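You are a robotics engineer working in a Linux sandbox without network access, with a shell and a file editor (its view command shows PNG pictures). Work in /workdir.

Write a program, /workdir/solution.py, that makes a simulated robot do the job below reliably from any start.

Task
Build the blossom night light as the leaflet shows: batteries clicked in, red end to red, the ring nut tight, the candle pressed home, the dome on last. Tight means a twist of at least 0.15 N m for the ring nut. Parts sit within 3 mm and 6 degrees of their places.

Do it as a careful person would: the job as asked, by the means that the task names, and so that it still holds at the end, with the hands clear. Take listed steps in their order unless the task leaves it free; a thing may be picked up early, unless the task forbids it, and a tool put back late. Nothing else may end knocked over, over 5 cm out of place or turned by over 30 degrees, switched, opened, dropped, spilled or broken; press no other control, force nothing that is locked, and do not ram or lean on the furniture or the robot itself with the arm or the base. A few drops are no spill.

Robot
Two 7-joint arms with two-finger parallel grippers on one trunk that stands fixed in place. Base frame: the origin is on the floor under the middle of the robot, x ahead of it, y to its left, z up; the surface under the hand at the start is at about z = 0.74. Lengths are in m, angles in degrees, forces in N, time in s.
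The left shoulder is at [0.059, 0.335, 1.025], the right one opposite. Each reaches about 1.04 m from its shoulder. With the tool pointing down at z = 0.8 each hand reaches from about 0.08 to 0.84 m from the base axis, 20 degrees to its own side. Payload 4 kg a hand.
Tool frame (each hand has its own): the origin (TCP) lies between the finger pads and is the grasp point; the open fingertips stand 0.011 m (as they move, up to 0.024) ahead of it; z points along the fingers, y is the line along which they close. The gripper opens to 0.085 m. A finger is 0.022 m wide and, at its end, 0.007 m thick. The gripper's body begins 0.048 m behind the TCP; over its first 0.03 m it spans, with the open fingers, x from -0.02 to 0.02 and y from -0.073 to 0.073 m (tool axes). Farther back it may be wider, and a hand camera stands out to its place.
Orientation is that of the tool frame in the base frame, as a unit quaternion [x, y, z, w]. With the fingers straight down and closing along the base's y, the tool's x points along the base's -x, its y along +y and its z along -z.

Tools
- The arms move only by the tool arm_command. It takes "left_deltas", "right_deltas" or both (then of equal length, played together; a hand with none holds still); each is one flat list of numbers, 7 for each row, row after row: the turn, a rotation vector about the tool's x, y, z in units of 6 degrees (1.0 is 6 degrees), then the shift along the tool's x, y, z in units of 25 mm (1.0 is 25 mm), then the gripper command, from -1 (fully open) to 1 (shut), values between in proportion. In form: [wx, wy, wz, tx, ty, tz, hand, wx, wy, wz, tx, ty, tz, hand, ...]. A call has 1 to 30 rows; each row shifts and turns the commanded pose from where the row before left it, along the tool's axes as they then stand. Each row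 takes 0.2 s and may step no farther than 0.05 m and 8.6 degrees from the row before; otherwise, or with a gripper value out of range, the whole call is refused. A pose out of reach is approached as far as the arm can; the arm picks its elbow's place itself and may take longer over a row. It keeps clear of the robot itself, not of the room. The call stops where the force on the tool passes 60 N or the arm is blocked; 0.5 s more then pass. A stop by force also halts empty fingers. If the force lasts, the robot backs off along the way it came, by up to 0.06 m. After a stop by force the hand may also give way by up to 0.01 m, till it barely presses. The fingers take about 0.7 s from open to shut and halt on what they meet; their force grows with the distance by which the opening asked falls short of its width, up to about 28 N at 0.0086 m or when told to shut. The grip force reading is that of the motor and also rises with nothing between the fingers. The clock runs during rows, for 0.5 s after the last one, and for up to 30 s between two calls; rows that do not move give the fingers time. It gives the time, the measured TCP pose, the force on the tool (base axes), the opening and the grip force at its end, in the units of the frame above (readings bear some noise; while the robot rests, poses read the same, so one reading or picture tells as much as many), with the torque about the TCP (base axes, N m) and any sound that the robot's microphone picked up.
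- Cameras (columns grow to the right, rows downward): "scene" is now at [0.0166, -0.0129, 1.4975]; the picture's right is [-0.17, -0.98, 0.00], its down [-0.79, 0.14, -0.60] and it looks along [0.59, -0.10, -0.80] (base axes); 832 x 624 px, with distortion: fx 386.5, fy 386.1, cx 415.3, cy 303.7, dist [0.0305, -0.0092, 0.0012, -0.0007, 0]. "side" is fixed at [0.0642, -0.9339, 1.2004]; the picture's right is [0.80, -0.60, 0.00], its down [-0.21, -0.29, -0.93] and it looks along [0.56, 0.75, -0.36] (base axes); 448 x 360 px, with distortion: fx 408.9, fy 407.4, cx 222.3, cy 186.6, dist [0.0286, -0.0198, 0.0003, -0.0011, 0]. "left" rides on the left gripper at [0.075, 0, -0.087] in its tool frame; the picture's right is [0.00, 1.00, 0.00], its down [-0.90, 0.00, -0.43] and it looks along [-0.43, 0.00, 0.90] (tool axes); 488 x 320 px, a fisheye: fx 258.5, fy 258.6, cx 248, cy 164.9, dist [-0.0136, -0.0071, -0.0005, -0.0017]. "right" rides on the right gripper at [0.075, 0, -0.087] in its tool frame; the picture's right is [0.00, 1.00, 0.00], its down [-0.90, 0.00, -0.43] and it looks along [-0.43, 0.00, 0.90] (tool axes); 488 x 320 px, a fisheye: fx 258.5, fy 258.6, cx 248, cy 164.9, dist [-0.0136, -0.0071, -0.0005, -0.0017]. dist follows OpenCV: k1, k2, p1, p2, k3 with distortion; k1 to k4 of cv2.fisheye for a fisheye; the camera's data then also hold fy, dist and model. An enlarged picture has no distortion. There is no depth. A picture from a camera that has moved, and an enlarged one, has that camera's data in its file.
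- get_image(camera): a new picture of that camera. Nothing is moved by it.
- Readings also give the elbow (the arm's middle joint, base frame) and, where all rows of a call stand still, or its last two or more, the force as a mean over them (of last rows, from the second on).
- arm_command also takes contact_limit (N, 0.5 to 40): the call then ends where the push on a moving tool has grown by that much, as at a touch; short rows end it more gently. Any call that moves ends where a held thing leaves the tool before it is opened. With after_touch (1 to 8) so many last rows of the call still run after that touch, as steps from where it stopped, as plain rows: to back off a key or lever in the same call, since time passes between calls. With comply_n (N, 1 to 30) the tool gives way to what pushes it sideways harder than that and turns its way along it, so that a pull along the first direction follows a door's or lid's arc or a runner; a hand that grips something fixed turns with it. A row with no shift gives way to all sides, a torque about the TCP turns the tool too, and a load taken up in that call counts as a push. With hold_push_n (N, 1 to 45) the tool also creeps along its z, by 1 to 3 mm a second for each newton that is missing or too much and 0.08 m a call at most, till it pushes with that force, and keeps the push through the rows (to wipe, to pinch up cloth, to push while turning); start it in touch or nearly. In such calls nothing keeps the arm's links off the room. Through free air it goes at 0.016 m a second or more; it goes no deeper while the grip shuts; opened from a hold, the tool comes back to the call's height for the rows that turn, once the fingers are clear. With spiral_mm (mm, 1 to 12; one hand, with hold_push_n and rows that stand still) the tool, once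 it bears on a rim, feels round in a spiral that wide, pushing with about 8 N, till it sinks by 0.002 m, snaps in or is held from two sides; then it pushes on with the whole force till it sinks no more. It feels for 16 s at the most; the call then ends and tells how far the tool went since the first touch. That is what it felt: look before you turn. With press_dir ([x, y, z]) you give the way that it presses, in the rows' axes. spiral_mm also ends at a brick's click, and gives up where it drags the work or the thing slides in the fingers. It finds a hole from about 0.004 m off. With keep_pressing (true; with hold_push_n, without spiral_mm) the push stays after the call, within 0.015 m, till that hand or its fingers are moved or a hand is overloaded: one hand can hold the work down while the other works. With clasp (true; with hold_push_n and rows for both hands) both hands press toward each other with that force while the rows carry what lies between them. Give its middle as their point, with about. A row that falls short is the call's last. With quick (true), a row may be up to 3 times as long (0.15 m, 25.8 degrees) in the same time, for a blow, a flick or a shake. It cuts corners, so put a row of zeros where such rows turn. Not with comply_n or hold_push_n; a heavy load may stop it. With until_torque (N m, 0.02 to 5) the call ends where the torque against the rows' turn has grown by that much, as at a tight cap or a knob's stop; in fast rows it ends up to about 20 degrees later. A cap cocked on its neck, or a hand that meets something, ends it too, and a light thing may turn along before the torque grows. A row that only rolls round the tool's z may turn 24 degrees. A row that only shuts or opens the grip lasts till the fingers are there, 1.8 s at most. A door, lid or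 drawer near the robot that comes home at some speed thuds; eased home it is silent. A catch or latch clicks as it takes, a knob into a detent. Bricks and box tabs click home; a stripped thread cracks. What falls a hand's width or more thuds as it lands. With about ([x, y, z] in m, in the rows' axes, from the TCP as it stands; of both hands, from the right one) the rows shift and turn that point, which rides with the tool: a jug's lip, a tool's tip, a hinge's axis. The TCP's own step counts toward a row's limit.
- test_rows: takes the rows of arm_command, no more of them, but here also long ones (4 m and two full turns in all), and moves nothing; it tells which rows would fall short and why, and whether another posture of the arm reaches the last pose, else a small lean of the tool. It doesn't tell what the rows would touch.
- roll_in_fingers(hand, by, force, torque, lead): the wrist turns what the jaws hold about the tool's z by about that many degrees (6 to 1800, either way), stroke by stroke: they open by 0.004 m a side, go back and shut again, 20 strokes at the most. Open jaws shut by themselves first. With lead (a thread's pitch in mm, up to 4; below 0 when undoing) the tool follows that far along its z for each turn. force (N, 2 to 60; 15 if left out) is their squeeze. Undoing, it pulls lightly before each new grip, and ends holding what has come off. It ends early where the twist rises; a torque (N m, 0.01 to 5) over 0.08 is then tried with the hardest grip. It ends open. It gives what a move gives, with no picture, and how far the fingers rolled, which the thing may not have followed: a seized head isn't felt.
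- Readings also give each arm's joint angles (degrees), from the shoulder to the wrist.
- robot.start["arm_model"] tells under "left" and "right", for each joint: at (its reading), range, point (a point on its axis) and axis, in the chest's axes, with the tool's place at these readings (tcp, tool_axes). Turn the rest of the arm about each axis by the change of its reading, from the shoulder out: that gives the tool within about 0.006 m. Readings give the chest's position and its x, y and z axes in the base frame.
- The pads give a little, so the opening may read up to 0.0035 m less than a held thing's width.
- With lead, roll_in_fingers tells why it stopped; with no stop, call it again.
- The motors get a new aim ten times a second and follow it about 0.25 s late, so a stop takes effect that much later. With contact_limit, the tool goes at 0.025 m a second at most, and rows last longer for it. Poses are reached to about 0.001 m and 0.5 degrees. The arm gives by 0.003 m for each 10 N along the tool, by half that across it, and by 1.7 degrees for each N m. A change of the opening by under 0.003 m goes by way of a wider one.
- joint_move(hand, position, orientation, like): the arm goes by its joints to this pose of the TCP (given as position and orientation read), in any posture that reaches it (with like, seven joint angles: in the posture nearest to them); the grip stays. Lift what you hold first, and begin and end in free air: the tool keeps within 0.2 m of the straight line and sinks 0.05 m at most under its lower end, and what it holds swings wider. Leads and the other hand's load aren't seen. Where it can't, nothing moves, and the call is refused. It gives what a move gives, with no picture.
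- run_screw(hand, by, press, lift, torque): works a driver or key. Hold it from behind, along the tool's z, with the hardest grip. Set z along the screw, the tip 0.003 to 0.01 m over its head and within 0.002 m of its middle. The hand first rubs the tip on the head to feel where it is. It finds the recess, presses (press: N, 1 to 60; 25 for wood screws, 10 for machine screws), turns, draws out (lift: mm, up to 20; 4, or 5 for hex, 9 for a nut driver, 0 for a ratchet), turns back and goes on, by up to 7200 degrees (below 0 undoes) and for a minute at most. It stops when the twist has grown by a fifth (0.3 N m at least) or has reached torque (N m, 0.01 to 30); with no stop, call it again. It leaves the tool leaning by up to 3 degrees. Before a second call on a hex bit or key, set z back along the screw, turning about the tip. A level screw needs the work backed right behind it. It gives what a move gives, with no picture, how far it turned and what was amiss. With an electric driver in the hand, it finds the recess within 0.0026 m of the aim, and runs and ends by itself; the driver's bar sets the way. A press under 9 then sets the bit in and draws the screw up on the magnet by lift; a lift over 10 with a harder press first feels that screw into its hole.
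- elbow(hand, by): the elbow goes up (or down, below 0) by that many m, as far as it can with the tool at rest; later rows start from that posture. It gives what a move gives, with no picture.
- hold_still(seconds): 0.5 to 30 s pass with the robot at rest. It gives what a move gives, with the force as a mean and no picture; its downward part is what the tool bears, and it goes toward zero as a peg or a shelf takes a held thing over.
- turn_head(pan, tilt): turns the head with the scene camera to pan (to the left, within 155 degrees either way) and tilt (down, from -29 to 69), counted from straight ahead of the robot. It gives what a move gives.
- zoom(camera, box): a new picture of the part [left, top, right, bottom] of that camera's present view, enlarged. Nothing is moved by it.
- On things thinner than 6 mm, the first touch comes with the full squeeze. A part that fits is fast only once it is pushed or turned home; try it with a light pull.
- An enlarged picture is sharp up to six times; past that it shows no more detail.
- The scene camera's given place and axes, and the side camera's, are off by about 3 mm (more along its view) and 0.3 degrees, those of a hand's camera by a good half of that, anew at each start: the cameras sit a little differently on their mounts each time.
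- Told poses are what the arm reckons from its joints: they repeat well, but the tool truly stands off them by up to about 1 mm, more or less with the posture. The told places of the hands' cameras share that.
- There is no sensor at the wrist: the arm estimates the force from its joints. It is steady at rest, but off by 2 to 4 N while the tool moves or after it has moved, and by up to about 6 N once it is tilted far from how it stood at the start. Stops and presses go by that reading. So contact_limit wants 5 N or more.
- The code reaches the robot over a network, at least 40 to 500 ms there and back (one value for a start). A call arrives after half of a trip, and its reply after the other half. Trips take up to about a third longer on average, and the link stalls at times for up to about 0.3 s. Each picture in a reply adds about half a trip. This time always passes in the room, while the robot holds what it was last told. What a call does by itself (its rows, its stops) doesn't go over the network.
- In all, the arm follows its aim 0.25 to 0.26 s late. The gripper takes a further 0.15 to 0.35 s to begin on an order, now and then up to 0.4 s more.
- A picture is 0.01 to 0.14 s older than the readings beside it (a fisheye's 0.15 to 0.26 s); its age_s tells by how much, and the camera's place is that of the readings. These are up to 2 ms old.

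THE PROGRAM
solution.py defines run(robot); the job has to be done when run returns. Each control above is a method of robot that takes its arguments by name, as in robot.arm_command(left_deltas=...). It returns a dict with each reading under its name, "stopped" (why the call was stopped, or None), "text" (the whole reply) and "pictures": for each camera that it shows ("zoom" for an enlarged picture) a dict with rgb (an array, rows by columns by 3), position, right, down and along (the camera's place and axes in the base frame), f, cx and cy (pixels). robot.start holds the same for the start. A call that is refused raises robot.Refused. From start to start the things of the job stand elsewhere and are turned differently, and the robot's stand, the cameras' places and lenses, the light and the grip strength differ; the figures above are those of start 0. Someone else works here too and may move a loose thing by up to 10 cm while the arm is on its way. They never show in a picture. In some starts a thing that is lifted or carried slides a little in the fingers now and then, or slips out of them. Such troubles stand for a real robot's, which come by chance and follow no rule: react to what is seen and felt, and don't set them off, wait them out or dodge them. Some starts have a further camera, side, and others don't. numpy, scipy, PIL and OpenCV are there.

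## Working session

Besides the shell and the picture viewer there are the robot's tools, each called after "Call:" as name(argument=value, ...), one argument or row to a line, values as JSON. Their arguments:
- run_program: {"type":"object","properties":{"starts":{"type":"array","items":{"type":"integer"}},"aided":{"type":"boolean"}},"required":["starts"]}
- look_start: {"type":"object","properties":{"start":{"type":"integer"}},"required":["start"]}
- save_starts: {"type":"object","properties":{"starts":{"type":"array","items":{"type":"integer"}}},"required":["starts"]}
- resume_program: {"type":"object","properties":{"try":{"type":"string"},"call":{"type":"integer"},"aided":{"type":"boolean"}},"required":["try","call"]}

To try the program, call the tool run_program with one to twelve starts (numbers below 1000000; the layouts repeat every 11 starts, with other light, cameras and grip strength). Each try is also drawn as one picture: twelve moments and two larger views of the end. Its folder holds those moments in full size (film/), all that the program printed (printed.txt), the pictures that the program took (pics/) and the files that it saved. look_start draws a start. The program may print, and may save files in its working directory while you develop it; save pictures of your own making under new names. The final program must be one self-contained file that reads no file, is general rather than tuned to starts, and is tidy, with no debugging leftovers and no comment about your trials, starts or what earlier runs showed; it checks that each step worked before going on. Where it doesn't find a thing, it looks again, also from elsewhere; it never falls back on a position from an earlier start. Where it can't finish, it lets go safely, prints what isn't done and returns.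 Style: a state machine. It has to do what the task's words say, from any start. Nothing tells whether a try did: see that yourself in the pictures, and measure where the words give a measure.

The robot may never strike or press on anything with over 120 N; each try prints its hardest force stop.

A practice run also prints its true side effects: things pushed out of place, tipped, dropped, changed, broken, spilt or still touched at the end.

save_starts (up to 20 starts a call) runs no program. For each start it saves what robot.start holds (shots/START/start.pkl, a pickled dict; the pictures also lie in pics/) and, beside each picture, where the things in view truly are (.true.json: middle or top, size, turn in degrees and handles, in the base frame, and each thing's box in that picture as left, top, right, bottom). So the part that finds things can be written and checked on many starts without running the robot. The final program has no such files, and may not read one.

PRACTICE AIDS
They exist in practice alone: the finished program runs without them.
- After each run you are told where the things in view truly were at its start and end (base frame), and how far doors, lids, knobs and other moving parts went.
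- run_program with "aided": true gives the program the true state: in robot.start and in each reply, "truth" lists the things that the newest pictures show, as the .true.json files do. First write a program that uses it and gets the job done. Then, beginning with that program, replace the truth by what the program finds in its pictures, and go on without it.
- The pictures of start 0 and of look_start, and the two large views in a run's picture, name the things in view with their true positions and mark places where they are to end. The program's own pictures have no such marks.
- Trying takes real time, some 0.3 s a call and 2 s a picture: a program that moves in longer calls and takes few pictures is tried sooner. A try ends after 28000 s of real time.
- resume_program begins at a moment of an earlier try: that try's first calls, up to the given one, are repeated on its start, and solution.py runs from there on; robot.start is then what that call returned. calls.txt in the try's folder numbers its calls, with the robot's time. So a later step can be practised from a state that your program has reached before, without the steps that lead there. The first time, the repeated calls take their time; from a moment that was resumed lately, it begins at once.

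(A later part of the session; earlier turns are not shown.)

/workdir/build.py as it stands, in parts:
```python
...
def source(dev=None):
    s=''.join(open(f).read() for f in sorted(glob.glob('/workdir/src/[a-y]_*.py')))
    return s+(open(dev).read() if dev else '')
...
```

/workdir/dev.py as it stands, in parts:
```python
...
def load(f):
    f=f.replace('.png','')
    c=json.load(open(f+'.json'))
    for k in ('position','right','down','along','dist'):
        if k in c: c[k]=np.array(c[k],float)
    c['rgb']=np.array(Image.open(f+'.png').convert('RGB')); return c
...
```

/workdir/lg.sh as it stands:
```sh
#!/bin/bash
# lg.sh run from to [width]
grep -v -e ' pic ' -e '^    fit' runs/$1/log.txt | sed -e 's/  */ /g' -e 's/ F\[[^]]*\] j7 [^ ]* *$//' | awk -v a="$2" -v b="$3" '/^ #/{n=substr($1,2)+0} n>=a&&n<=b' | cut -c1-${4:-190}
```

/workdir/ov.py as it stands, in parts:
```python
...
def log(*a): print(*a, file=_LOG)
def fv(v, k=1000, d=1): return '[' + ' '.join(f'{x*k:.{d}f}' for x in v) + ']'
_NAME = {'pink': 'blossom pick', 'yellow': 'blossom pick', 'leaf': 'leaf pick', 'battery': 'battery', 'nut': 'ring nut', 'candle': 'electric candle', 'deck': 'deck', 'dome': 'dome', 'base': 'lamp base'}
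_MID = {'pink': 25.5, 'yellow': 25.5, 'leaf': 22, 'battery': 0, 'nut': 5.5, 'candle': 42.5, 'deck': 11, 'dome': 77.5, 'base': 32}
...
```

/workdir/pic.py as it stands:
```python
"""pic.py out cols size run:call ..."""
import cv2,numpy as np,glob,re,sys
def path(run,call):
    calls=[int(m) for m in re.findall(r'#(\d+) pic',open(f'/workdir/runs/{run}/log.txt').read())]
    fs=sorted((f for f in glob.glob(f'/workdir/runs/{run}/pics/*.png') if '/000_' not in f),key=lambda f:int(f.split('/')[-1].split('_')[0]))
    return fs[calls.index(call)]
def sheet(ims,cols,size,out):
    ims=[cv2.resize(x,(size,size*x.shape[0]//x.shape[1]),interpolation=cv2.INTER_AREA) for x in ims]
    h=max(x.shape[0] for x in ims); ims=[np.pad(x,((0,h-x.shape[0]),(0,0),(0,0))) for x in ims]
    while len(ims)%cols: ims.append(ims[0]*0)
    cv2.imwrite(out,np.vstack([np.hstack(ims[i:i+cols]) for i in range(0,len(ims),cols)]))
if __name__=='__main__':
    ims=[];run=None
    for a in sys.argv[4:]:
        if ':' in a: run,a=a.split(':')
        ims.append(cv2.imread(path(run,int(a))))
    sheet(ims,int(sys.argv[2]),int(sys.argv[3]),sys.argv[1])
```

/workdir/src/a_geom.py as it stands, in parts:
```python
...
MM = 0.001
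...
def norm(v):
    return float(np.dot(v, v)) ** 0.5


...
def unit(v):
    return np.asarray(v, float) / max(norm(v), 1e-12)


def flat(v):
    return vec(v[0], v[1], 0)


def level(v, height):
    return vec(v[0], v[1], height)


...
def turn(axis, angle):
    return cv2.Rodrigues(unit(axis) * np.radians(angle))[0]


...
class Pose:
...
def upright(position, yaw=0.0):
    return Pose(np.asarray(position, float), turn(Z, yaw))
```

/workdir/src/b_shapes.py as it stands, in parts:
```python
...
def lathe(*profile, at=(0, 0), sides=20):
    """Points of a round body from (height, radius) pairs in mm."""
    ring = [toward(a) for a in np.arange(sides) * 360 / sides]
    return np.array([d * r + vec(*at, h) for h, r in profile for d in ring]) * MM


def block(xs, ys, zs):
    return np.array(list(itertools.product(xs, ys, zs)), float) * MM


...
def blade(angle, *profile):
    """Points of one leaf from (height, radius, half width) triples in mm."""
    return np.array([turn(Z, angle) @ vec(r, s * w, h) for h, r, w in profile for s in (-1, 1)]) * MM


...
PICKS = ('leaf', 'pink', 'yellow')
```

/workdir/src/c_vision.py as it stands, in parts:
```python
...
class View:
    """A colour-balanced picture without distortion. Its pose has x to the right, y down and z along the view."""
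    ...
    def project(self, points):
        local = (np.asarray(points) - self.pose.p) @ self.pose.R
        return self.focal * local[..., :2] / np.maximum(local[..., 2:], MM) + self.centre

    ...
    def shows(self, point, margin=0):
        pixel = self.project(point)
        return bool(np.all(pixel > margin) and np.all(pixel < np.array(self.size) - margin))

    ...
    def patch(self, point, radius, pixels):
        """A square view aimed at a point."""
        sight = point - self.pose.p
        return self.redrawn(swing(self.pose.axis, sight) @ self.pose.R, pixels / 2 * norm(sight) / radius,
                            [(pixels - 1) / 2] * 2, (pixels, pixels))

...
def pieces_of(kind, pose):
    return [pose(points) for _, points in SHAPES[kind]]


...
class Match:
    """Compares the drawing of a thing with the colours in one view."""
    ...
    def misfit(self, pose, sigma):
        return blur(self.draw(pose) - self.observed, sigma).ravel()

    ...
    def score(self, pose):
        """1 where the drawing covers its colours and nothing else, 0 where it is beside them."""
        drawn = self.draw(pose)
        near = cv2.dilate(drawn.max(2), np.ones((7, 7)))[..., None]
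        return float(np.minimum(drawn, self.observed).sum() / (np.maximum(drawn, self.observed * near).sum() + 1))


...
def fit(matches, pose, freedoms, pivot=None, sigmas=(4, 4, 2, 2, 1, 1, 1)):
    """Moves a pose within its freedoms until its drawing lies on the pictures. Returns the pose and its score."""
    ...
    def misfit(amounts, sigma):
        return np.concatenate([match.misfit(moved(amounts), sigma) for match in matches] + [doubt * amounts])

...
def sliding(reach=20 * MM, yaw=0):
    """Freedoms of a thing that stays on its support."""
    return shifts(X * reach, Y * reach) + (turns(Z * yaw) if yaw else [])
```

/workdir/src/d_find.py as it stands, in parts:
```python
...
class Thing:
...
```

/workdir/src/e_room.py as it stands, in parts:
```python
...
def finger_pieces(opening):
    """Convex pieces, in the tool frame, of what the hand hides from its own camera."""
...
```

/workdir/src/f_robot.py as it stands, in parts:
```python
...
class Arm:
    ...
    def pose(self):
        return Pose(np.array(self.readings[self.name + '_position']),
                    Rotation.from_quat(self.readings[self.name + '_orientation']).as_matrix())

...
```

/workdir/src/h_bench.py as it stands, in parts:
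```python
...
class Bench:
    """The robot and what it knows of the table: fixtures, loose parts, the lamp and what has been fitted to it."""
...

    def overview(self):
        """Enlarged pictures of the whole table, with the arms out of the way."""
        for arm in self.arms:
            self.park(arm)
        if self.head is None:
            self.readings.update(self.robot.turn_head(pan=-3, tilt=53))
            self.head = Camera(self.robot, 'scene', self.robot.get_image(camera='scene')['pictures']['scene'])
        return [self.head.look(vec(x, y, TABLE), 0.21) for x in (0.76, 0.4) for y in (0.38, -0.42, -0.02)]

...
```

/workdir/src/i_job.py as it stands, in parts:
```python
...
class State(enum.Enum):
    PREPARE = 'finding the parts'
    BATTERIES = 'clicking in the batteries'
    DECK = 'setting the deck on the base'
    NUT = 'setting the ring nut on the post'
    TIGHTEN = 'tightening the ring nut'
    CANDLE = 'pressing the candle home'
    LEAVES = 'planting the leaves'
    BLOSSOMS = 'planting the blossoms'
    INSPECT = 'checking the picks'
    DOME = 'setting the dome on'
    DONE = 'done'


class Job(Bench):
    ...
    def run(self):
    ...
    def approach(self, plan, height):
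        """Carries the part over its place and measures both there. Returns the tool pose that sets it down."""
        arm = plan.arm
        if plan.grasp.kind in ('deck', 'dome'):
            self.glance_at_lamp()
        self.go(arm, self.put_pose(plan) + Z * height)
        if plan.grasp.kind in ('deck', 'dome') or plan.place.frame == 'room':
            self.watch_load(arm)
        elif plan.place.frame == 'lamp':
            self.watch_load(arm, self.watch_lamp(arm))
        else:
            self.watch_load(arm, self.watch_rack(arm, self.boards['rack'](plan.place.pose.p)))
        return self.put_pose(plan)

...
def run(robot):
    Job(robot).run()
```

```bash
cd /workdir; cat > cases.py <<'E'
import pickle,build,sys,time,glob,os
exec(build.source())
from pic import path,sheet
np.set_printoptions(precision=2,suppress=True,linewidth=160)
NAME = {'pink': 'blossom pick', 'yellow': 'blossom pick', 'leaf': 'leaf pick', 'battery': 'battery', 'nut': 'ring nut', 'candle': 'electric candle', 'deck': 'deck', 'dome': 'dome', 'base': 'lamp base'}
MID = {'pink': 25.5, 'yellow': 25.5, 'leaf': 22, 'battery': 0, 'nut': 5.5, 'candle': 42.5, 'deck': 11, 'dome': 77.5, 'base': 32}
def fv(v, k=1000, d=1): return '[' + ' '.join(f'{x*k:.{d}f}' for x in v) + ']'
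class Case:
    def __init__(s,run,d): s.__dict__.update(d); s.run=run; s.d=d; s.tool=Pose(*d['tool']); s.lamp=d['lamp'] and Pose(*d['lamp'])
    @property
    def view(s):
        rgb=cv2.imread(path(s.run,s.call))[:,:,::-1]
        v=View(np.maximum(rgb,1).astype(np.float32)/255/s.balance,Pose(*s.pose),s.f,s.c)
        v.hidden=[s.tool(p) for p in finger_pieces(s.opening+(2*MM if s.held else 0))] if s.cam!='scene' else s.hidden
        return v
    def true(s,kind,near=None):
        ts=[t for t in s.truth if t['name']==NAME[kind]]
        if not ts: return None
        return min(ts,key=lambda t:norm(np.array(t['centre'])-(s.point if near is None else near)))
    def truepose(s,kind,near=None):
        t=s.true(kind,near)
        if t is None: return None
        c=np.array(t['centre'])
        if kind=='battery': return Pose(c,turn(Z,t['yaw']+90+180*(t['tilt']>90))@turn(Y,90))
        return upright(c-Z*MID[kind]*MM,t['yaw'])
    def bench(s):
        b=Bench.__new__(Job); b.lamp=s.lamp; b.boards={k:Pose(*p) for k,p in s.boards.items()}
        b.fitted={k:Thing(t[0],Pose(*t[1])) for k,t in s.fitted.items()}; b.loose=[Thing(k,Pose(*p)) for k,p in s.loose]; return b
    @property
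    def tag(s): return f'{s.run[1:3]}s{s.run[9:]}#{s.call}'
def cases(pattern,why=None):
    out=[]
    for r in sorted(glob.glob('/workdir/runs/'+pattern)):
        if not os.path.exists(r+'/cases.pkl'): continue
        f=open(r+'/cases.pkl','rb')
        while True:
            try: d=pickle.load(f)
            except Exception: break
            c=Case(os.path.basename(r),d)
            if why is None or why in c.why: out.append(c)
    return out
def bgr(view,gain=None):
    g=gain or 0.9/np.percentile(view.rgb.max(2),98)
    return np.ascontiguousarray((np.clip(view.rgb*g,0,1)**.8*255).astype(np.uint8)[:,:,::-1])
def draw(im,view,pieces,col=(0,255,255)):
    for p in pieces: cv2.polylines(im,[cv2.convexHull((view.project(p)*16).round().astype(np.int32))],True,col,1,cv2.LINE_AA,4)
    return im
def label(im,t): cv2.putText(im,t,(3,14),0,.5,(255,255,255),1,cv2.LINE_AA); return im
E
cat > t1.py <<'E'
from cases import *
cs=[c for c in cases('015*','watch_lamp') if c.held and c.held[0] in PICKS]
print(len(cs))
ims=[]
for c in cs[::max(1,len(cs)//12)][:12]:
    v=c.view; pose=c.tool@Pose(*c.held[1]); p=v.patch(pose(Z*.02),.04,380)
    ims.append(label(bgr(p),c.tag))
sheet(ims,4,380,'v/a.png')
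E
python3 t1.py
```

```text
36
```

View /workdir/v/a.png

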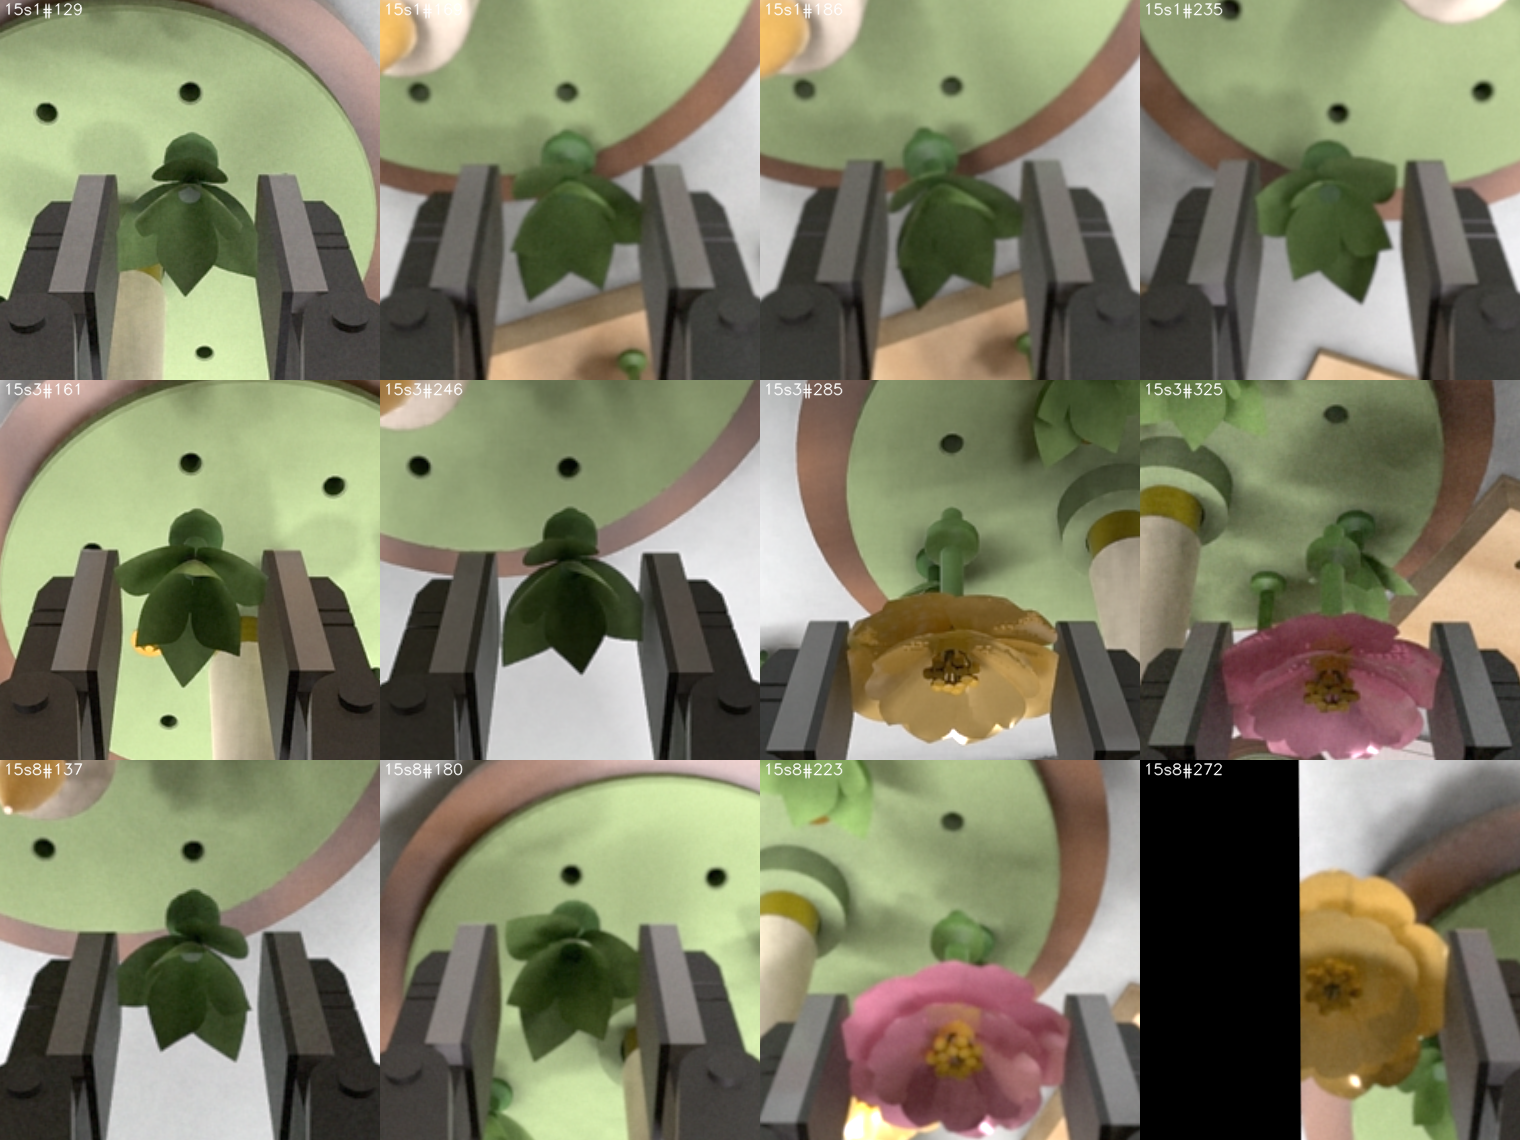

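```bash
cd /workdir; cat > pl.sh <<'E'
#!/bin/bash
# pl.sh run from to : compact
./lg.sh $1 $2 $3 400 | grep -E '^(===|!!!|plan|NO|measure|load|sits|lamp)|cont|hold|heard|stopped' | sed -E -e 's/stopped in row ([0-9]+) \([a-z]+ hand\): /S\1 /' -e 's/the force on the tool changed.*/touch/' -e 's/STOP/S/' -e 's/^lamp 0s base \[[^]]*\] (y[^ ]*) t0.0 h0 (ERR[^]]*\]) true (y[^ ]*) t0 \|( deck.* (ERR[^]]*\]) true (y[^ ]*).*)?/lamp \1 \2 \3 \6/' -e 's/ j7 [^ ]*//' -e 's/^load (True|False) ([a-z]*) \[[^]]*\] y[^ ]* (t[^ ]*) h[^ ]* (ERR \[[^]]*\]) true y[^ ]*/load \1 \2 \3/' -e 's/^load True/load/' -e 's/it sank and bears again, or is held from two sides/sank/' | cut -c1-${4:-150}
E
chmod +x pl.sh; ./pl.sh 015_start8 120 300 | grep -v -e 'cont8 *$' | awk '!/^plan/||!(p){print} {p=/^measure/}'
```

```text
 #122 238s r4 [616.1 -45.8 824.6] f75 l2 op29.4 F[-0 -3 2] cont5 
load leaf t2.9 t2 in [-0.3 0.8 30.4] [-4.7 0.5] TRUEin [-0.2 -0.2 32.6]
lamp y-86.4 ERR [-0.2 0.5 0.0] y-87 y-86
sits True leaf [616.5 -48.6 792.0] y20.7 t0.0 h0 ERR [1.5 -0.6 0.0] true y19 t0
=== fit_leaf at 241s call 126
plan leaf [720 -230 740] t0 right c0.2 w29 take f60 l0 -> lamp ('pick', 0) f68 l0 0s
measure 0s leaf [715.1 -230.2 762.0] y32.9 t0.0 h0 ERR [-0.9 -0.2 0.0] true y-89 t0
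load leaf t0.1 t1 in [-1.5 1.0 32.6] [0.0 -0.1] TRUEin [0.7 0.6 32.6]
lamp y-86.3 ERR [0.9 1.8 0.0] y-87 y-86
load leaf t1.5 t2 in [-1.1 1.1 32.4] [-1.4 -0.3] TRUEin [1.4 0.7 32.0]
 #139 259s r4 [624.0 -153.0 834.0] f67 l1 op28.8 F[1 -0 0] cont5 S4 touch
lamp y-86.2 ERR [-0.4 1.7 0.0] y-87 y-86
load leaf t0.5 t2 in [-1.0 0.9 32.3] [-2.0 -0.2] TRUEin [1.2 -0.1 32.2]
 #144 264s r4 [623.3 -153.1 832.8] f68 l2 op28.8 F[0 0 0] cont5 S4 touch
 #145 282s r2 [624.2 -151.6 823.7] f67 l2 op28.5 F[-3 -2 8] hold10 spir3 
load leaf t1.0 t7 in [-0.5 1.3 30.7] [-3.1 -0.4] TRUEin [-1.2 0.8 30.8]
lamp y-86.1 ERR [1.6 1.6 0.0] y-87 y-86
sits True leaf [625.3 -155.2 792.0] y40.9 t0.0 h0 ERR [1.3 0.8 0.0] true y-77 t0
=== fit_leaf at 285s call 149
plan leaf [562 324 740] t0 left c0.2 w29 take f-30 l0 -> lamp ('pick', 3) f-23 l0 0s
measure 0s leaf [557.8 321.5 762.0] y61.7 t0.0 h0 ERR [-1.2 -0.5 0.0] true y-58 t0
load leaf t0.4 t0 in [-0.5 0.2 31.8] [-0.0 -0.0] TRUEin [1.7 -0.1 31.8]
lamp y-86.3 ERR [0.4 1.7 0.0] y-87 y-86
load leaf t1.2 t0 in [-0.3 0.0 31.5] [-1.1 0.1] TRUEin [2.1 0.0 31.3]
 #164 312s l4 [567.1 -105.1 824.7] f-23 l1 op29.1 F[-2 -1 -1] cont5 
load leaf t1.1 t2 in [0.3 0.2 31.6] [-2.4 -0.1] TRUEin [1.9 0.4 31.7]
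lamp y-86.1 ERR [-0.3 0.9 0.0] y-87 y-86
sits True leaf [565.8 -105.8 792.0] y52.5 t0.0 h0 ERR [-1.2 -0.8 0.0] true y-65 t0
=== fit_leaf at 316s call 168
plan leaf [667 361 740] t0 left c1.5 w29 take f15 l8 -> lamp ('pick', 1) f-23 l8 0s
measure 0s leaf [663.1 359.9 762.0] y38.8 t0.0 h0 ERR [-0.9 0.9 0.0] true y38 t0
load leaf t0.1 t2 in [-2.6 0.1 31.0] [7.9 -0.0] TRUEin [-0.4 0.4 31.4]
lamp y-86.2 ERR [0.8 1.0 0.0] y-87 y-86
load leaf t1.0 t2 in [-2.1 0.1 29.6] [7.3 -0.1] TRUEin [-1.3 0.9 31.1]
 #182 336s l4 [673.0 -97.8 823.5] f-23 l7 op28.5 F[0 -0 1] cont5 
load leaf t1.5 t2 in [-1.3 -0.0 29.9] [5.6 0.1] TRUEin [-1.6 0.5 31.5]
lamp y-86.6 ERR [-0.5 0.4 0.0] y-87 y-87
sits True leaf [673.4 -99.4 792.0] y17.2 t0.0 h0 ERR [-1.6 0.6 0.0] true y15 t0
=== fit_leaf at 338s call 186
=== fit_blossom at 338s call 186
plan yellow [423 191 740] t0 right c3.4 w40 take f75 l8 -> lamp ('pick', 5) f-15 l8 2s
measure 0s yellow [424.9 191.2 765.5] y0.0 t0.0 h0 ERR [0.9 0.2 -0.5] true y-105 t1
load yellow t0.4 t0 in [3.0 0.6 39.9] [-7.8 0.1] TRUEin [3.3 -0.6 39.3]
lamp y-86.5 ERR [0.5 0.4 0.0] y-87 y-87
load yellow t0.7 t1 in [2.7 0.3 39.7] [-6.9 0.2] TRUEin [3.8 0.3 39.8]
 #202 370s r4 [656.0 -65.0 836.3] f-15 l7 op38.7 F[-0 -1 1] cont5 
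load yellow t0.3 t1 in [2.7 0.1 39.4] [-6.7 0.3] TRUEin [2.9 0.3 39.2]
lamp y-86.4 ERR [0.4 0.6 0.0] y-87 y-87
sits True yellow [653.8 -64.5 795.5] y-90.0 t0.0 h0 ERR [-1.2 0.5 -0.5] true y165 t0
=== fit_blossom at 374s call 206
plan pink [666 52 748] t0 left c3.5 w40 take f-75 l8 -> lamp ('pick', 6) f-158 l8 2s
measure 0s pink [664.8 51.1 773.5] y0.0 t0.0 h0 ERR [-0.2 0.1 -0.5] true y-87 t0
load pink t0.3 t0 in [2.4 -0.6 38.2] [-7.8 0.1] TRUEin [3.0 -0.5 37.6]
lamp y-86.7 ERR [1.2 1.6 0.0] y-87 y-87
load pink t5.2 t0 in [4.7 -0.6 40.5] [-12.9 0.2] TRUEin [2.3 -0.2 37.6]
 #220 405s l5 [578.7 -68.9 843.3] f-158 l13 op40.3 F[-0 -0 -0] cont5 S5 touch
lamp y-86.7 ERR [0.6 1.5 0.0] y-87 y-87
load pink t6.7 t5 in [8.0 -0.6 42.2] [-19.4 0.4] TRUEin [2.0 -0.5 37.5]
 #225 410s l4 [576.8 -70.5 841.6] f-158 l20 op40.3 F[-1 -0 3] cont5 
load pink t10.3 t12 in [1.8 -0.3 39.3] [-9.4 0.1] TRUEin [2.8 0.5 37.9]
lamp y-86.6 ERR [0.7 1.5 0.0] y-87 y-87
load pink t5.3 t2 in [4.6 -0.6 42.7] [-14.8 0.4] TRUEin [2.4 -0.1 37.9]
 #231 415s l4 [576.9 -69.7 842.5] f-158 l15 op40.3 F[-1 -0 4] cont5 
load pink t3.9 t7 in [2.3 -0.4 41.1] [-11.0 0.3] TRUEin [2.1 -0.4 37.2]
 #233 417s l1 [577.0 -69.7 842.6] f-158 l15 op47.7 F[-1 -2 -2] heard: thud
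lamp y-87.6 ERR [-0.1 2.0 0.0] y-87 y-87
sits False pink [582.7 -66.8 795.5] y-83.8 t0.0 h0 ERR [-71.3 -1.8 -0.5] true y165 t0
!!! Hitch('the pink pick does not stand in its hole')
=== recover at 419s call 235
=== fit_blossom at 428s call 244
plan yellow [761 -37 740] t0 left c3.9 w40 take f-30 l16 -> lamp ('pick', 7) f-67 l16 0s
measure 0s yellow [760.9 -36.4 765.5] y0.0 t0.0 h0 ERR [-0.1 0.6 -0.5] true y28 t0
load yellow t0.4 t3 in [-6.0 -0.1 38.3] [15.9 0.0] TRUEin [-5.5 0.8 37.9]
!!! Hitch('the left arm did not get where it was sent (None)')
=== recover at 452s call 255
=== fit_blossom at 460s call 263
lamp y-87.0 ERR [1.5 0.5 0.0] y-87 y-87
load yellow t1.7 t4 in [-6.3 0.4 37.9] [17.5 0.0] TRUEin [-5.7 1.6 38.7]
 #268 474s l20 [540.6 -94.6 869.4] f113 l16 op40.6 F[0 -1 -2] cont5 
lamp y-87.1 ERR [1.8 0.9 0.0] y-87 y-87
load yellow t1.0 t4 in [-6.5 0.9 37.2] [19.0 -0.0] TRUEin [-5.5 1.8 38.4]
 #274 483s l21 [536.7 -93.1 866.8] f112 l18 op40.6 F[-1 0 -2] cont5 
 #275 502s l2 [536.3 -91.8 833.2] f111 l17 op40.3 F[-4 -1 7] hold10 spir3 
load yellow t2.6 t5 in [-6.3 1.0 35.6] [19.7 0.0] TRUEin [-5.9 1.8 37.1]
lamp y-86.2 ERR [1.1 1.9 0.0] y-87 y-87
load yellow t0.7 t6 in [-6.2 1.1 35.5] [19.9 0.0] TRUEin [-5.3 1.6 37.4]
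 #281 508s l24 [531.1 -86.7 865.6] f113 l20 op40.3 F[-0 -1 -2] cont5 
 #282 518s l2 [526.0 -89.1 808.1] f112 l19 op40.3 F[-1 1 -0] hold10 spir3 S2 sank; the commanded pose is now the measured one
load yellow t1.4 t7 in [-5.9 1.1 35.9] [19.4 0.1] TRUEin [-4.4 2.1 37.7]
lamp y-87.0 ERR [2.8 0.4 0.0] y-87 y-87
load yellow t0.9 t8 in [-5.5 1.1 35.9] [18.5 0.1] TRUEin [-4.2 1.1 38.0]
 #288 524s l24 [531.1 -86.8 865.2] f113 l19 op40.3 F[-1 -0 -1] cont5 
 #289 532s l2 [527.5 -85.9 804.0] f114 l19 op40.3 F[-1 -1 -1] hold10 spir3 S2 sank; the commanded pose is now the measured one
load yellow t1.6 t8 in [-5.5 1.0 35.5] [19.4 0.1] TRUEin [-4.2 2.1 37.8]
!!! Hitch('the yellow pick does not find its hole')
=== finish at 533s call 291
 #293 540s l2 [339.7 323.6 802.6] f114 l19 op40.3 F[-1 0 -1] cont6 S2 touch
```

```bash
cd /workdir; grep -v -e ' pic ' -e '^    fit' runs/015_start8/log.txt | awk '/^  #/{n=substr($1,2)+0} n>=245&&n<=268' | grep '^  #' | cut -c1-150; python3 - <<'E'
import pickle
s=pickle.load(open('shots/8/start.pkl','rb'))
for k in ('left','right'): print(s['arm_model'][k]['range'], s['arm_model'][k]['at'])
print(s['arm_model']['left'])
E
```

```text
  #245 439s l26 [750.4 -32.9 864.7] f-101 l16 op85.1 F[-0 -0 -0] j7 71/66  
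  #247 441s l4 [750.8 -30.4 862.8] f-30 l16 op85.1 F[0 -1 -1] j7 14/-4  
  #249 443s l3 [756.9 -34.8 841.3] f-30 l16 op54.4 F[-0 -0 -1] j7 14/-3  
  #250 445s l2 [757.2 -33.9 804.2] f-30 l16 op54.4 F[-0 -0 -0] j7 15/-4 cont8 
  #251 446s l1 [757.0 -33.9 804.0] f-30 l16 op40.6 F[0 -1 -0] j7 15/-4  
  #253 448s l5 [756.8 -32.9 849.6] f-30 l16 op40.6 F[-1 -1 -1] j7 13/-3  
  #254 451s l11 [657.0 -63.2 884.9] f-67 l17 op40.6 F[-0 1 13] j7 53/31  
  #255 452s l1 [655.1 -62.3 884.7] f-68 l17 op40.6 F[-1 1 23] j7 52/31  
  #256 454s l6 [653.1 -59.2 922.3] f-67 l15 op40.6 F[-0 -1 -1] j7 49/31  
  #257 460s l29 [268.6 599.7 1048.9] f40 l0 op40.6 F[-0 -1 -0] j7 23/-6  
  #264 471s l29 [533.3 -83.3 874.1] f113 l16 op40.6 F[0 -1 -2] j7 -154/-160  
  #265 472s l1 [530.6 -85.5 873.8] f113 l16 op40.6 F[-1 -1 -3] j7 -155/-161  
  #267 474s l5 [540.8 -94.6 869.5] f113 l16 op40.6 F[0 -1 -2] j7 -155/-157  
  #268 474s l20 [540.6 -94.6 869.4] f113 l16 op40.6 F[0 -1 -2] j7 -155/-157 cont5 
[[-175.0, 175.0], [-126.0, 126.0], [-175.0, 175.0], [2.0, 145.0], [-175.0, 175.0], [-117.0, 117.0], [-175.0, 175.0]] [-1.47, 15.11, -32.52, 87.22, 8.19, 80.08, 148.41]
[[-175.0, 175.0], [-126.0, 126.0], [-175.0, 175.0], [2.0, 145.0], [-175.0, 175.0], [-117.0, 117.0], [-175.0, 175.0]] [-24.42, 31.62, -58.45, 89.78, 27.76, 74.19, 142.08]
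{'at': [-1.47, 15.11, -32.52, 87.22, 8.19, 80.08, 148.41], 'range': [[-175.0, 175.0], [-126.0, 126.0], [-175.0, 175.0], [2.0, 145.0], [-175.0, 175.0], [-117.0, 117.0], [-175.0, 175.0]], 'point': [[0.06, 0.33, -0.1284], [0.0599, 0.3354, 0.0], [0.1145, 0.3431, 0.2031], [0.1662, 0.3391, 0.4071], [0.3379, 0.2262, 0.372], [0.4267, 0.1714, 0.3537], [0.4266, 0.1713, 0.1862]], 'axis': [[0.0, 0.0, -1.0], [-0.0256, 0.9997, 0.0], [0.2606, 0.0067, 0.9654], [0.4973, 0.8562, -0.1402], [0.8392, -0.5157, -0.1728], [0.5236, 0.852, 0.0002], [-0.0003, 0.0004, -1.0]], 'slides': [False, False, False, False, False, False, False], 'tcp': [0.4265, 0.1714, 0.0442], 'tool_axes': [[-1.0, -0.0002, 0.0003], [-0.0002, 1.0, 0.0004], [-0.0003, 0.0004, -1.0]]}
```

```bash
cd /workdir; ./pl.sh 015_start1 30 300 140 | grep -v -e 'cont8 *$' -e '^lamp' -e '^measure' | awk '!/^plan/||!(p){print} {p=/^plan/}' | sed 's/plan \([a-z]*\) \(\[[^]]*\]\).*->/plan \1 \2/'
```

```text
plan battery [405 71 747] lamp ('battery', 0) f2 l12 0s
load battery t90.0 t1 in [-0.5 0.6 20.7] [57.3 0.9] TRUEin [2.0 0.7 20.7]
load battery t87.8 t13 in [-0.5 0.3 21.8] [57.2 0.9] TRUEin [0.3 0.6 21.3]
 #43 81s l6 [581.3 -3.3 781.4] f2 l12 op13.9 F[-6 2 12] cont14 heard: snap
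=== fit_battery at 84s call 46
plan battery [377 284 747] lamp ('battery', 1) f3 l12 0s
load battery t89.9 t1 in [0.0 -0.4 20.6] [57.3 -0.4] TRUEin [-0.2 -0.5 20.6]
load battery t87.0 t12 in [-0.1 -0.7 19.3] [57.2 -0.4] TRUEin [-0.2 -0.2 21.5]
 #62 116s r7 [583.7 -84.5 783.3] f2 l13 op13.9 F[2 -3 0] cont14 S7 touch
!!! Hitch('the lamp is not where it was')
=== recover at 119s call 65
=== fit_battery at 128s call 73
load battery t89.6 t12 in [-0.2 -0.7 19.4] [57.2 -0.4] TRUEin [0.3 0.1 20.4]
 #78 145s r6 [599.5 -118.7 782.0] f6 l13 op13.9 F[1 -0 -1] cont14 heard: snap
=== fit_battery at 149s call 81
=== fit_deck at 149s call 81
plan deck [469 -293 740] lamp f141 l0 0s
load deck t0.3 t0 in [-0.1 -0.7 25.6] [0.0 0.0] TRUEin [0.2 -0.0 25.6]
load deck t0.1 t0 in [0.4 -0.6 26.8] [-0.1 -0.2] TRUEin [0.1 0.3 25.8]
 #95 170s r11 [592.2 -76.7 841.1] f141 l0 op31.3 F[1 -0 0] cont6 S4 touch
 #96 177s r2 [595.8 -80.1 806.5] f141 l0 op31.3 F[2 0 0] hold10 spir4 S2 sank; the commanded pose is now the measured one
=== fit_candle at 180s call 99
plan candle [516 288 748] lamp f-60 l0 0s
load candle t0.8 t0 in [-0.7 1.8 23.8] [0.4 -0.2] TRUEin [2.1 0.9 23.3]
load candle t1.0 t1 in [-0.5 1.3 25.6] [-0.1 0.2] TRUEin [2.0 0.4 23.7]
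 #114 208s l5 [597.5 -79.4 870.5] f-75 l1 op20.9 F[0 -1 -0] cont6 S5 touch
 #115 214s l2 [595.3 -77.0 858.9] f-75 l1 op20.9 F[0 -1 1] hold15 spir3 heard: snap
=== fit_leaf at 217s call 117
plan leaf [728 -133 740] lamp ('pick', 1) f23 l0 0s
load leaf t0.3 t2 in [-1.4 -0.1 32.0] [0.1 -0.0] TRUEin [1.6 1.2 32.0]
load leaf t0.8 t2 in [-1.0 -0.3 31.5] [-1.0 0.0] TRUEin [1.2 0.3 31.9]
 #131 242s r4 [648.9 -76.1 824.5] f22 l1 op28.4 F[1 -1 0] cont5 
load leaf t4.6 t2 in [0.5 -0.2 30.4] [-5.5 -0.2] TRUEin [1.5 0.2 32.5]
sits True leaf [648.2 -78.0 792.0] y16.2 t0.0 h0 ERR [-1.8 -1.0 0.0] true y21 t0
=== fit_leaf at 246s call 135
plan leaf [723 47 740] lamp ('pick', 3) f-173 l8 0s
load leaf t0.2 t2 in [0.7 0.9 31.9] [-8.0 0.1] TRUEin [3.9 -1.1 31.5]
load leaf t1.1 t2 in [0.9 0.4 31.9] [-8.9 0.4] TRUEin [4.1 -1.5 31.0]
 #149 275s l4 [538.9 -83.2 832.5] f-173 l9 op28.4 F[0 0 0] cont5 S4 touch
load leaf t1.1 t2 in [1.1 0.1 31.1] [-10.0 0.8] TRUEin [4.2 -1.6 30.9]
 #154 280s l4 [538.0 -83.6 823.9] f-172 l10 op28.4 F[-0 -1 0] cont5 
load leaf t0.4 t2 in [0.8 0.3 29.9] [-9.7 0.8] TRUEin [3.5 -1.1 30.7]
sits True leaf [540.7 -82.9 792.0] y-24.3 t0.0 h0 ERR [-0.3 2.1 0.0] true y-29 t0
=== fit_leaf at 283s call 158
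plan leaf [687 230 748] lamp ('pick', 2) f-113 l0 0s
load leaf t0.1 t1 in [-2.3 0.8 31.9] [0.1 0.1] TRUEin [0.6 -0.4 31.9]
load leaf t0.6 t1 in [-2.0 0.7 32.2] [-0.6 0.3] TRUEin [1.3 0.1 31.8]
 #171 304s l4 [591.3 -27.5 833.0] f-113 l1 op28.4 F[-0 -2 1] cont5 S4 touch
load leaf t0.4 t3 in [-2.1 0.9 31.2] [-0.9 0.6] TRUEin [0.8 -1.0 31.3]
 #176 310s l4 [590.5 -28.7 833.2] f-113 l1 op28.4 F[-0 -0 0] cont5 S4 touch
 #177 328s l2 [593.5 -28.2 832.0] f-114 l1 op28.4 F[-4 -1 8] hold10 spir3 
load leaf t0.6 t4 in [-2.2 0.6 30.1] [-1.0 1.2] TRUEin [0.3 -1.3 30.0]
 #182 333s l4 [594.0 -27.9 832.1] f-115 l2 op28.4 F[1 -1 0] cont5 S4 touch
 #183 350s l2 [594.8 -27.3 830.5] f-115 l1 op28.1 F[-6 -2 7] hold10 spir3 
load leaf t2.4 t9 in [-2.9 0.4 30.0] [1.1 1.4] TRUEin [0.8 -3.1 28.4]
 #188 355s l4 [593.6 -26.5 830.9] f-114 l2 op28.1 F[0 -1 2] cont5 S4 touch
 #189 372s l2 [593.7 -27.6 828.0] f-116 l1 op27.5 F[2 1 7] hold10 spir3 
!!! Hitch('the leaf pick does not find its hole')
=== recover at 374s call 190
=== fit_leaf at 382s call 198
load leaf t1.4 t21 in [-3.5 -0.4 32.3] [2.6 2.2] TRUEin [2.3 -4.6 27.0]
 #204 400s l4 [599.4 -131.1 828.4] f68 l4 op27.5 F[0 -2 1] cont5 S4 touch
load leaf t1.3 t21 in [-3.0 -0.8 32.3] [1.1 2.7] TRUEin [1.7 -5.0 27.3]
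sits False leaf [598.9 -132.7 792.0] y-141.1 t0.0 h0 ERR [-49.1 -55.7 0.0] true y21 t0
!!! Hitch('the leaf pick does not stand in its hole')
=== recover at 403s call 208
=== fit_leaf at 413s call 218
plan leaf [777 289 740] lamp ('pick', 2) f-68 l8 0s
load leaf t0.2 t2 in [-3.8 1.0 31.1] [8.0 0.0] TRUEin [-1.2 0.3 31.4]
load leaf t0.6 t2 in [-3.7 0.9 31.6] [7.5 0.2] TRUEin [-1.4 0.9 31.5]
 #232 440s l4 [591.8 -24.9 833.2] f-67 l7 op29.6 F[-1 -1 0] cont5 S4 touch
load leaf t0.7 t2 in [-3.4 1.1 31.4] [6.8 0.3] TRUEin [-1.6 0.6 31.3]
 #237 445s l4 [591.6 -24.8 824.8] f-67 l7 op29.6 F[0 -2 1] cont5 
load leaf t0.4 t2 in [-3.1 1.2 31.0] [6.4 0.3] TRUEin [-1.6 0.3 31.8]
sits True leaf [591.5 -25.8 792.0] y9.5 t0.0 h0 ERR [-0.5 1.2 0.0] true y133 t0
=== fit_leaf at 448s call 241
plan leaf [691 -254 744] rack f-75 l36 0s
!!! Hitch('the fingers did not close on the leaf')
=== finish at 463s call 248
```

```bash
cd /workdir; cat > t1.py <<'E'
from cases import *
cs=[c for c in cases('015*','measure') if c.true('leaf') and norm(np.array(c.true('leaf')['centre'])-c.point)<.03]
print(len(cs))
ims=[];i2=[]
for c in cs[::4][:6]:
    v=c.view; pose=c.truepose('leaf'); p=v.patch(pose(Z*.024),.028,300)
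    ims.append(label(draw(bgr(p),p,pieces_of('leaf',pose)),c.tag))
    i2.append(bgr(p))
cs=[c for c in cases('015*','overview') if c.true('leaf')]
i3=[];i4=[]
for c in cs[::5]:
    v=c.view
    for t in c.truth:
        if t['name']=='leaf pick' and v.shows(np.array(t['centre']),40) and len(i3)<6:
            pose=c.truepose('leaf',np.array(t['centre'])); p=v.patch(pose(Z*.024),.028,300)
            i3.append(label(draw(bgr(p),p,pieces_of('leaf',pose)),c.tag)); i4.append(bgr(p)); break
sheet(ims+i2+i3+i4,6,260,'v/a.png')
E
python3 t1.py
```

```text
30
```

View /workdir/v/a.png

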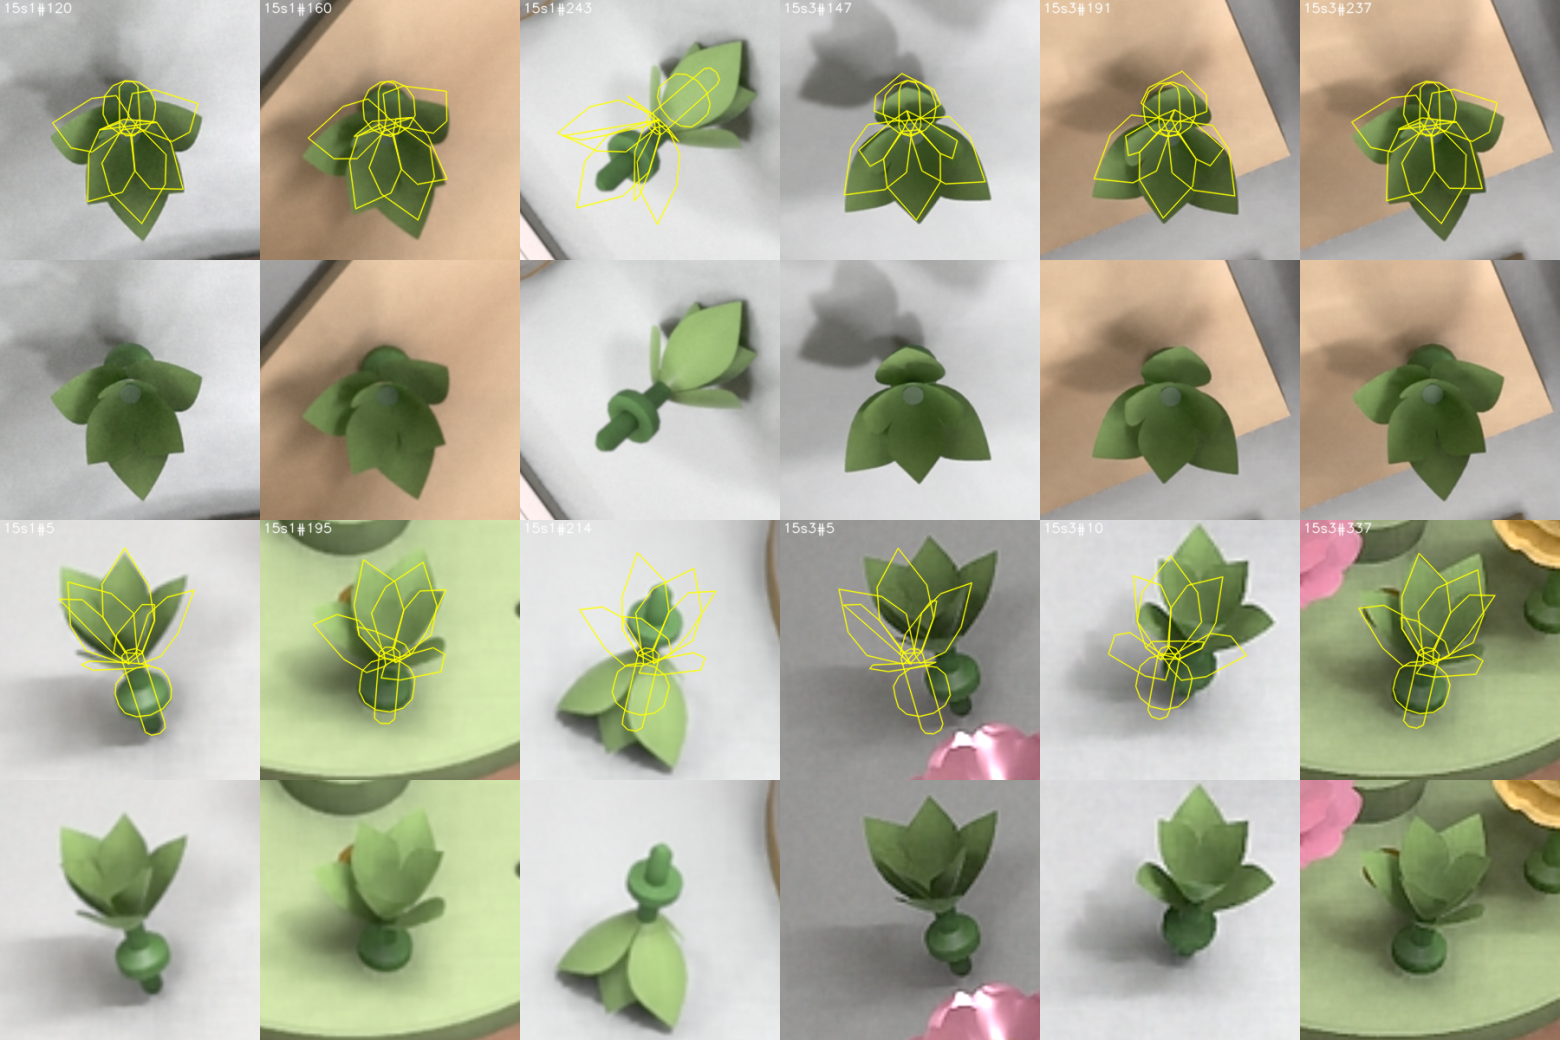

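```bash
cd /workdir; cat > t_shape.py <<'E'
from cases import *
kind=sys.argv[1]
def mk(kind,p):
    if kind=='leaf':
        o=p[:21].reshape(7,3); i=p[21:42].reshape(7,3); b=p[42:]
        return [('green',lathe((0,1.3),(1.5,2.4),(b[0],2.4),sides=8)),('green',lathe((b[1],b[5]),(b[2],b[5]),(b[3],b[4]),sides=12))]+[('green',blade(a,*o)) for a in (0,120,240)]+[('green',blade(a,*i)) for a in (60,180,300)]
    if kind in('pink','yellow'):
        c='pink' if kind=='pink' else 'gold'
        return [('green',lathe((0,1.3),(1.5,2.4),(33,2.4),sides=8)),('green',lathe((p[0],p[1]),(p[2],p[1]),(p[3],2.4),sides=12)),('green',lathe((p[4],2.4),(p[5],p[6]),sides=8)),(c,lathe(*p[7:15].reshape(4,2))),(c,lathe(*p[15:19].reshape(2,2)))]
    if kind=='candle':
        return [('cream',lathe((p[0],10.5),(p[1],10.5),(p[2],p[3]))),('flame',lathe(*p[4:12].reshape(4,2),sides=10))]
P0={'leaf':[23,1,1.5, 27,5,5.5, 31,9,6.5, 35,13,4.5, 39,16,0, 26,7,0, 32,13,0,  23,1,1.5, 29,3,5, 34,5,6.5, 40,8,4.5, 45,11,0, 28,5,0, 36,9.5,0,  25,10,12,15,2.4,6],
 'pink':[10,6,12,15,32,38.5,5.5, 40,6,43,14,45,18,47,19.8, 44,10,50.5,14.5],
 'candle':[12,61,63,8, 63,2.5,69,4,76,3,85,.5]}
P0['yellow']=P0['pink']
p=np.array(P0[kind],float); data=[]
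def colour_ok(v,pose):
    if kind not in('pink','yellow'): return True
    return Match(kind,v,pose).score(pose)>.5
for c in cases('015*'):
    hand=c.cam!='scene'
    if hand and not ('measure' in c.why or 'grip' in c.why): continue
    if not hand and (c.call<20 or c.call>40): continue
    v=None
    for t in c.truth:
        cen=np.array(t['centre'])
        if t['name']==NAME[kind] and t['tilt']<2 and cen[2]<(.78 if kind!='candle' else .8) and (norm(cen-c.point)<.04 or not hand):
            v=v or c.view
            if not v.shows(cen,30): continue
            pose=upright(level(cen,.748 if (kind=='candle' or cen[2]>.769) else .74),t['yaw'])
            if not colour_ok(v,pose): continue
            hid=[block((-200,200),(-200,200),(0,1))*0+pose.p]
            if pose.p[2]>.745 and kind!='candle': hid=[pose(lathe((-1,3.5),(9,3.5)))]
            data.append((Match(kind,v,pose,8*MM,96 if hand else 64,hid),pose,hand))
print(len(data),sum(d[2] for d in data))
def setshape(p):
    pieces=mk(kind,p); pts=np.vstack([q for _,q in pieces]); ends=np.cumsum([0]+[len(q) for _,q in pieces]); mids=np.array([q.mean(0) for _,q in pieces])
    for m,_,_ in data: m.pieces,m.points,m.ends,m.middles=pieces,pts,ends,mids
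offs=np.zeros((len(data),3))
def res(p):
    setshape(p); return np.concatenate([m.misfit(pose+o,1) for (m,pose,_),o in zip(data,offs)]+[2*(p-P0[kind])])
for it in range(7):
    e=res(p); J=np.array([(res(p+d)-res(p-d)).astype(np.float32)/.8 for d in np.eye(len(p))*.4])
    H=(J@J.T).astype(float); step=-np.linalg.solve(H+np.eye(len(p))*20,J@e); del J
    p=min((p+k*step for k in (0,.5,1,1.7)),key=lambda q:norm(res(q)))
    setshape(p)
    fits=[fit([m],pose,sliding(5*MM),sigmas=(2,1,1)) for m,pose,_ in data]
    d=np.array([f[0].p-pose.p for f,(_,pose,_) in zip(fits,data)])
    rad=np.array([unit(flat(pose.p-m.view.pose.p)) for m,pose,_ in data]); hand=np.array([x[2] for x in data])
    r=(d*rad).sum(1)
    if it>=1:
        offs=d.copy()
        for h in (hand,~hand): offs[h]-=rad[h]*r[h].mean()
    print(it,round(norm(res(p)),1),'score %.3f'%np.mean([f[1] for f in fits]),'radial bias hand %.2f±%.2f head %.2f±%.2f'%(r[hand].mean()*1e3,r[hand].std()*1e3,r[~hand].mean()*1e3,r[~hand].std()*1e3))
print(kind,np.round(p,1).tolist())
E
export OMP_NUM_THREADS=1 OPENBLAS_NUM_THREADS=1; (timeout 500 python3 t_shape.py leaf > /tmp/a 2>&1 & (for k in pink yellow candle; do timeout 170 python3 t_shape.py $k; done) > /tmp/b 2>&1; wait); cat /tmp/a; grep -v '^[1-5] [0-9.]* score' /tmp/b
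```

```text
56 35
0 76.7 score 0.888 radial bias hand 0.05±0.80 head 1.98±2.67
1 38.2 score 0.891 radial bias hand 0.04±0.80 head 1.84±2.66
2 36.7 score 0.897 radial bias hand -0.12±0.81 head 1.50±2.73
3 36.4 score 0.898 radial bias hand -0.11±0.80 head 1.45±2.77
4 36.3 score 0.899 radial bias hand -0.11±0.81 head 1.50±2.77
5 36.3 score 0.899 radial bias hand -0.10±0.80 head 1.45±2.79
6 36.3 score 0.899 radial bias hand -0.11±0.80 head 1.48±2.73
leaf [23.2, 1.1, 1.1, 28.1, 4.5, 4.5, 32.5, 7.9, 6.7, 36.3, 11.9, 5.0, 40.7, 16.5, 0.0, 27.4, 5.6, 0.0, 33.7, 11.0, 0.0, 23.0, 0.9, 1.5, 29.3, 2.6, 4.7, 34.4, 4.3, 6.1, 39.6, 7.6, 4.3, 43.9, 10.4, 0.0, 28.1, 4.8, 0.0, 35.8, 9.4, 0.0, 25.0, 11.6, 12.6, 15.0, 2.4, 5.5]
21 9
0 60.1 score 0.890 radial bias hand 0.07±0.52 head 1.04±2.45
6 42.4 score 0.891 radial bias hand -0.16±0.56 head 0.76±2.48
pink [10.7, 5.3, 12.2, 15.0, 32.0, 38.5, 5.5, 40.0, 6.0, 43.0, 14.0, 45.4, 17.6, 48.0, 20.5, 44.0, 10.0, 50.5, 14.5]
20 11
0 51.1 score 0.911 radial bias hand 0.03±0.34 head 1.11±2.51
6 29.1 score 0.911 radial bias hand -0.15±0.33 head 0.91±2.54
yellow [10.7, 5.2, 12.4, 15.0, 32.0, 38.5, 5.5, 40.0, 6.0, 43.0, 14.0, 45.3, 17.7, 47.8, 20.1, 44.0, 10.0, 50.5, 14.5]
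19 9
0 68.3 score 0.676 radial bias hand 2.04±0.85 head 2.42±0.82
6 56.1 score 0.679 radial bias hand 1.69±0.92 head 1.17±0.79
candle [16.9, 61.4, 63.0, 8.0, 63.5, 1.4, 69.3, 3.3, 75.9, 2.7, 84.8, 0.3]
```

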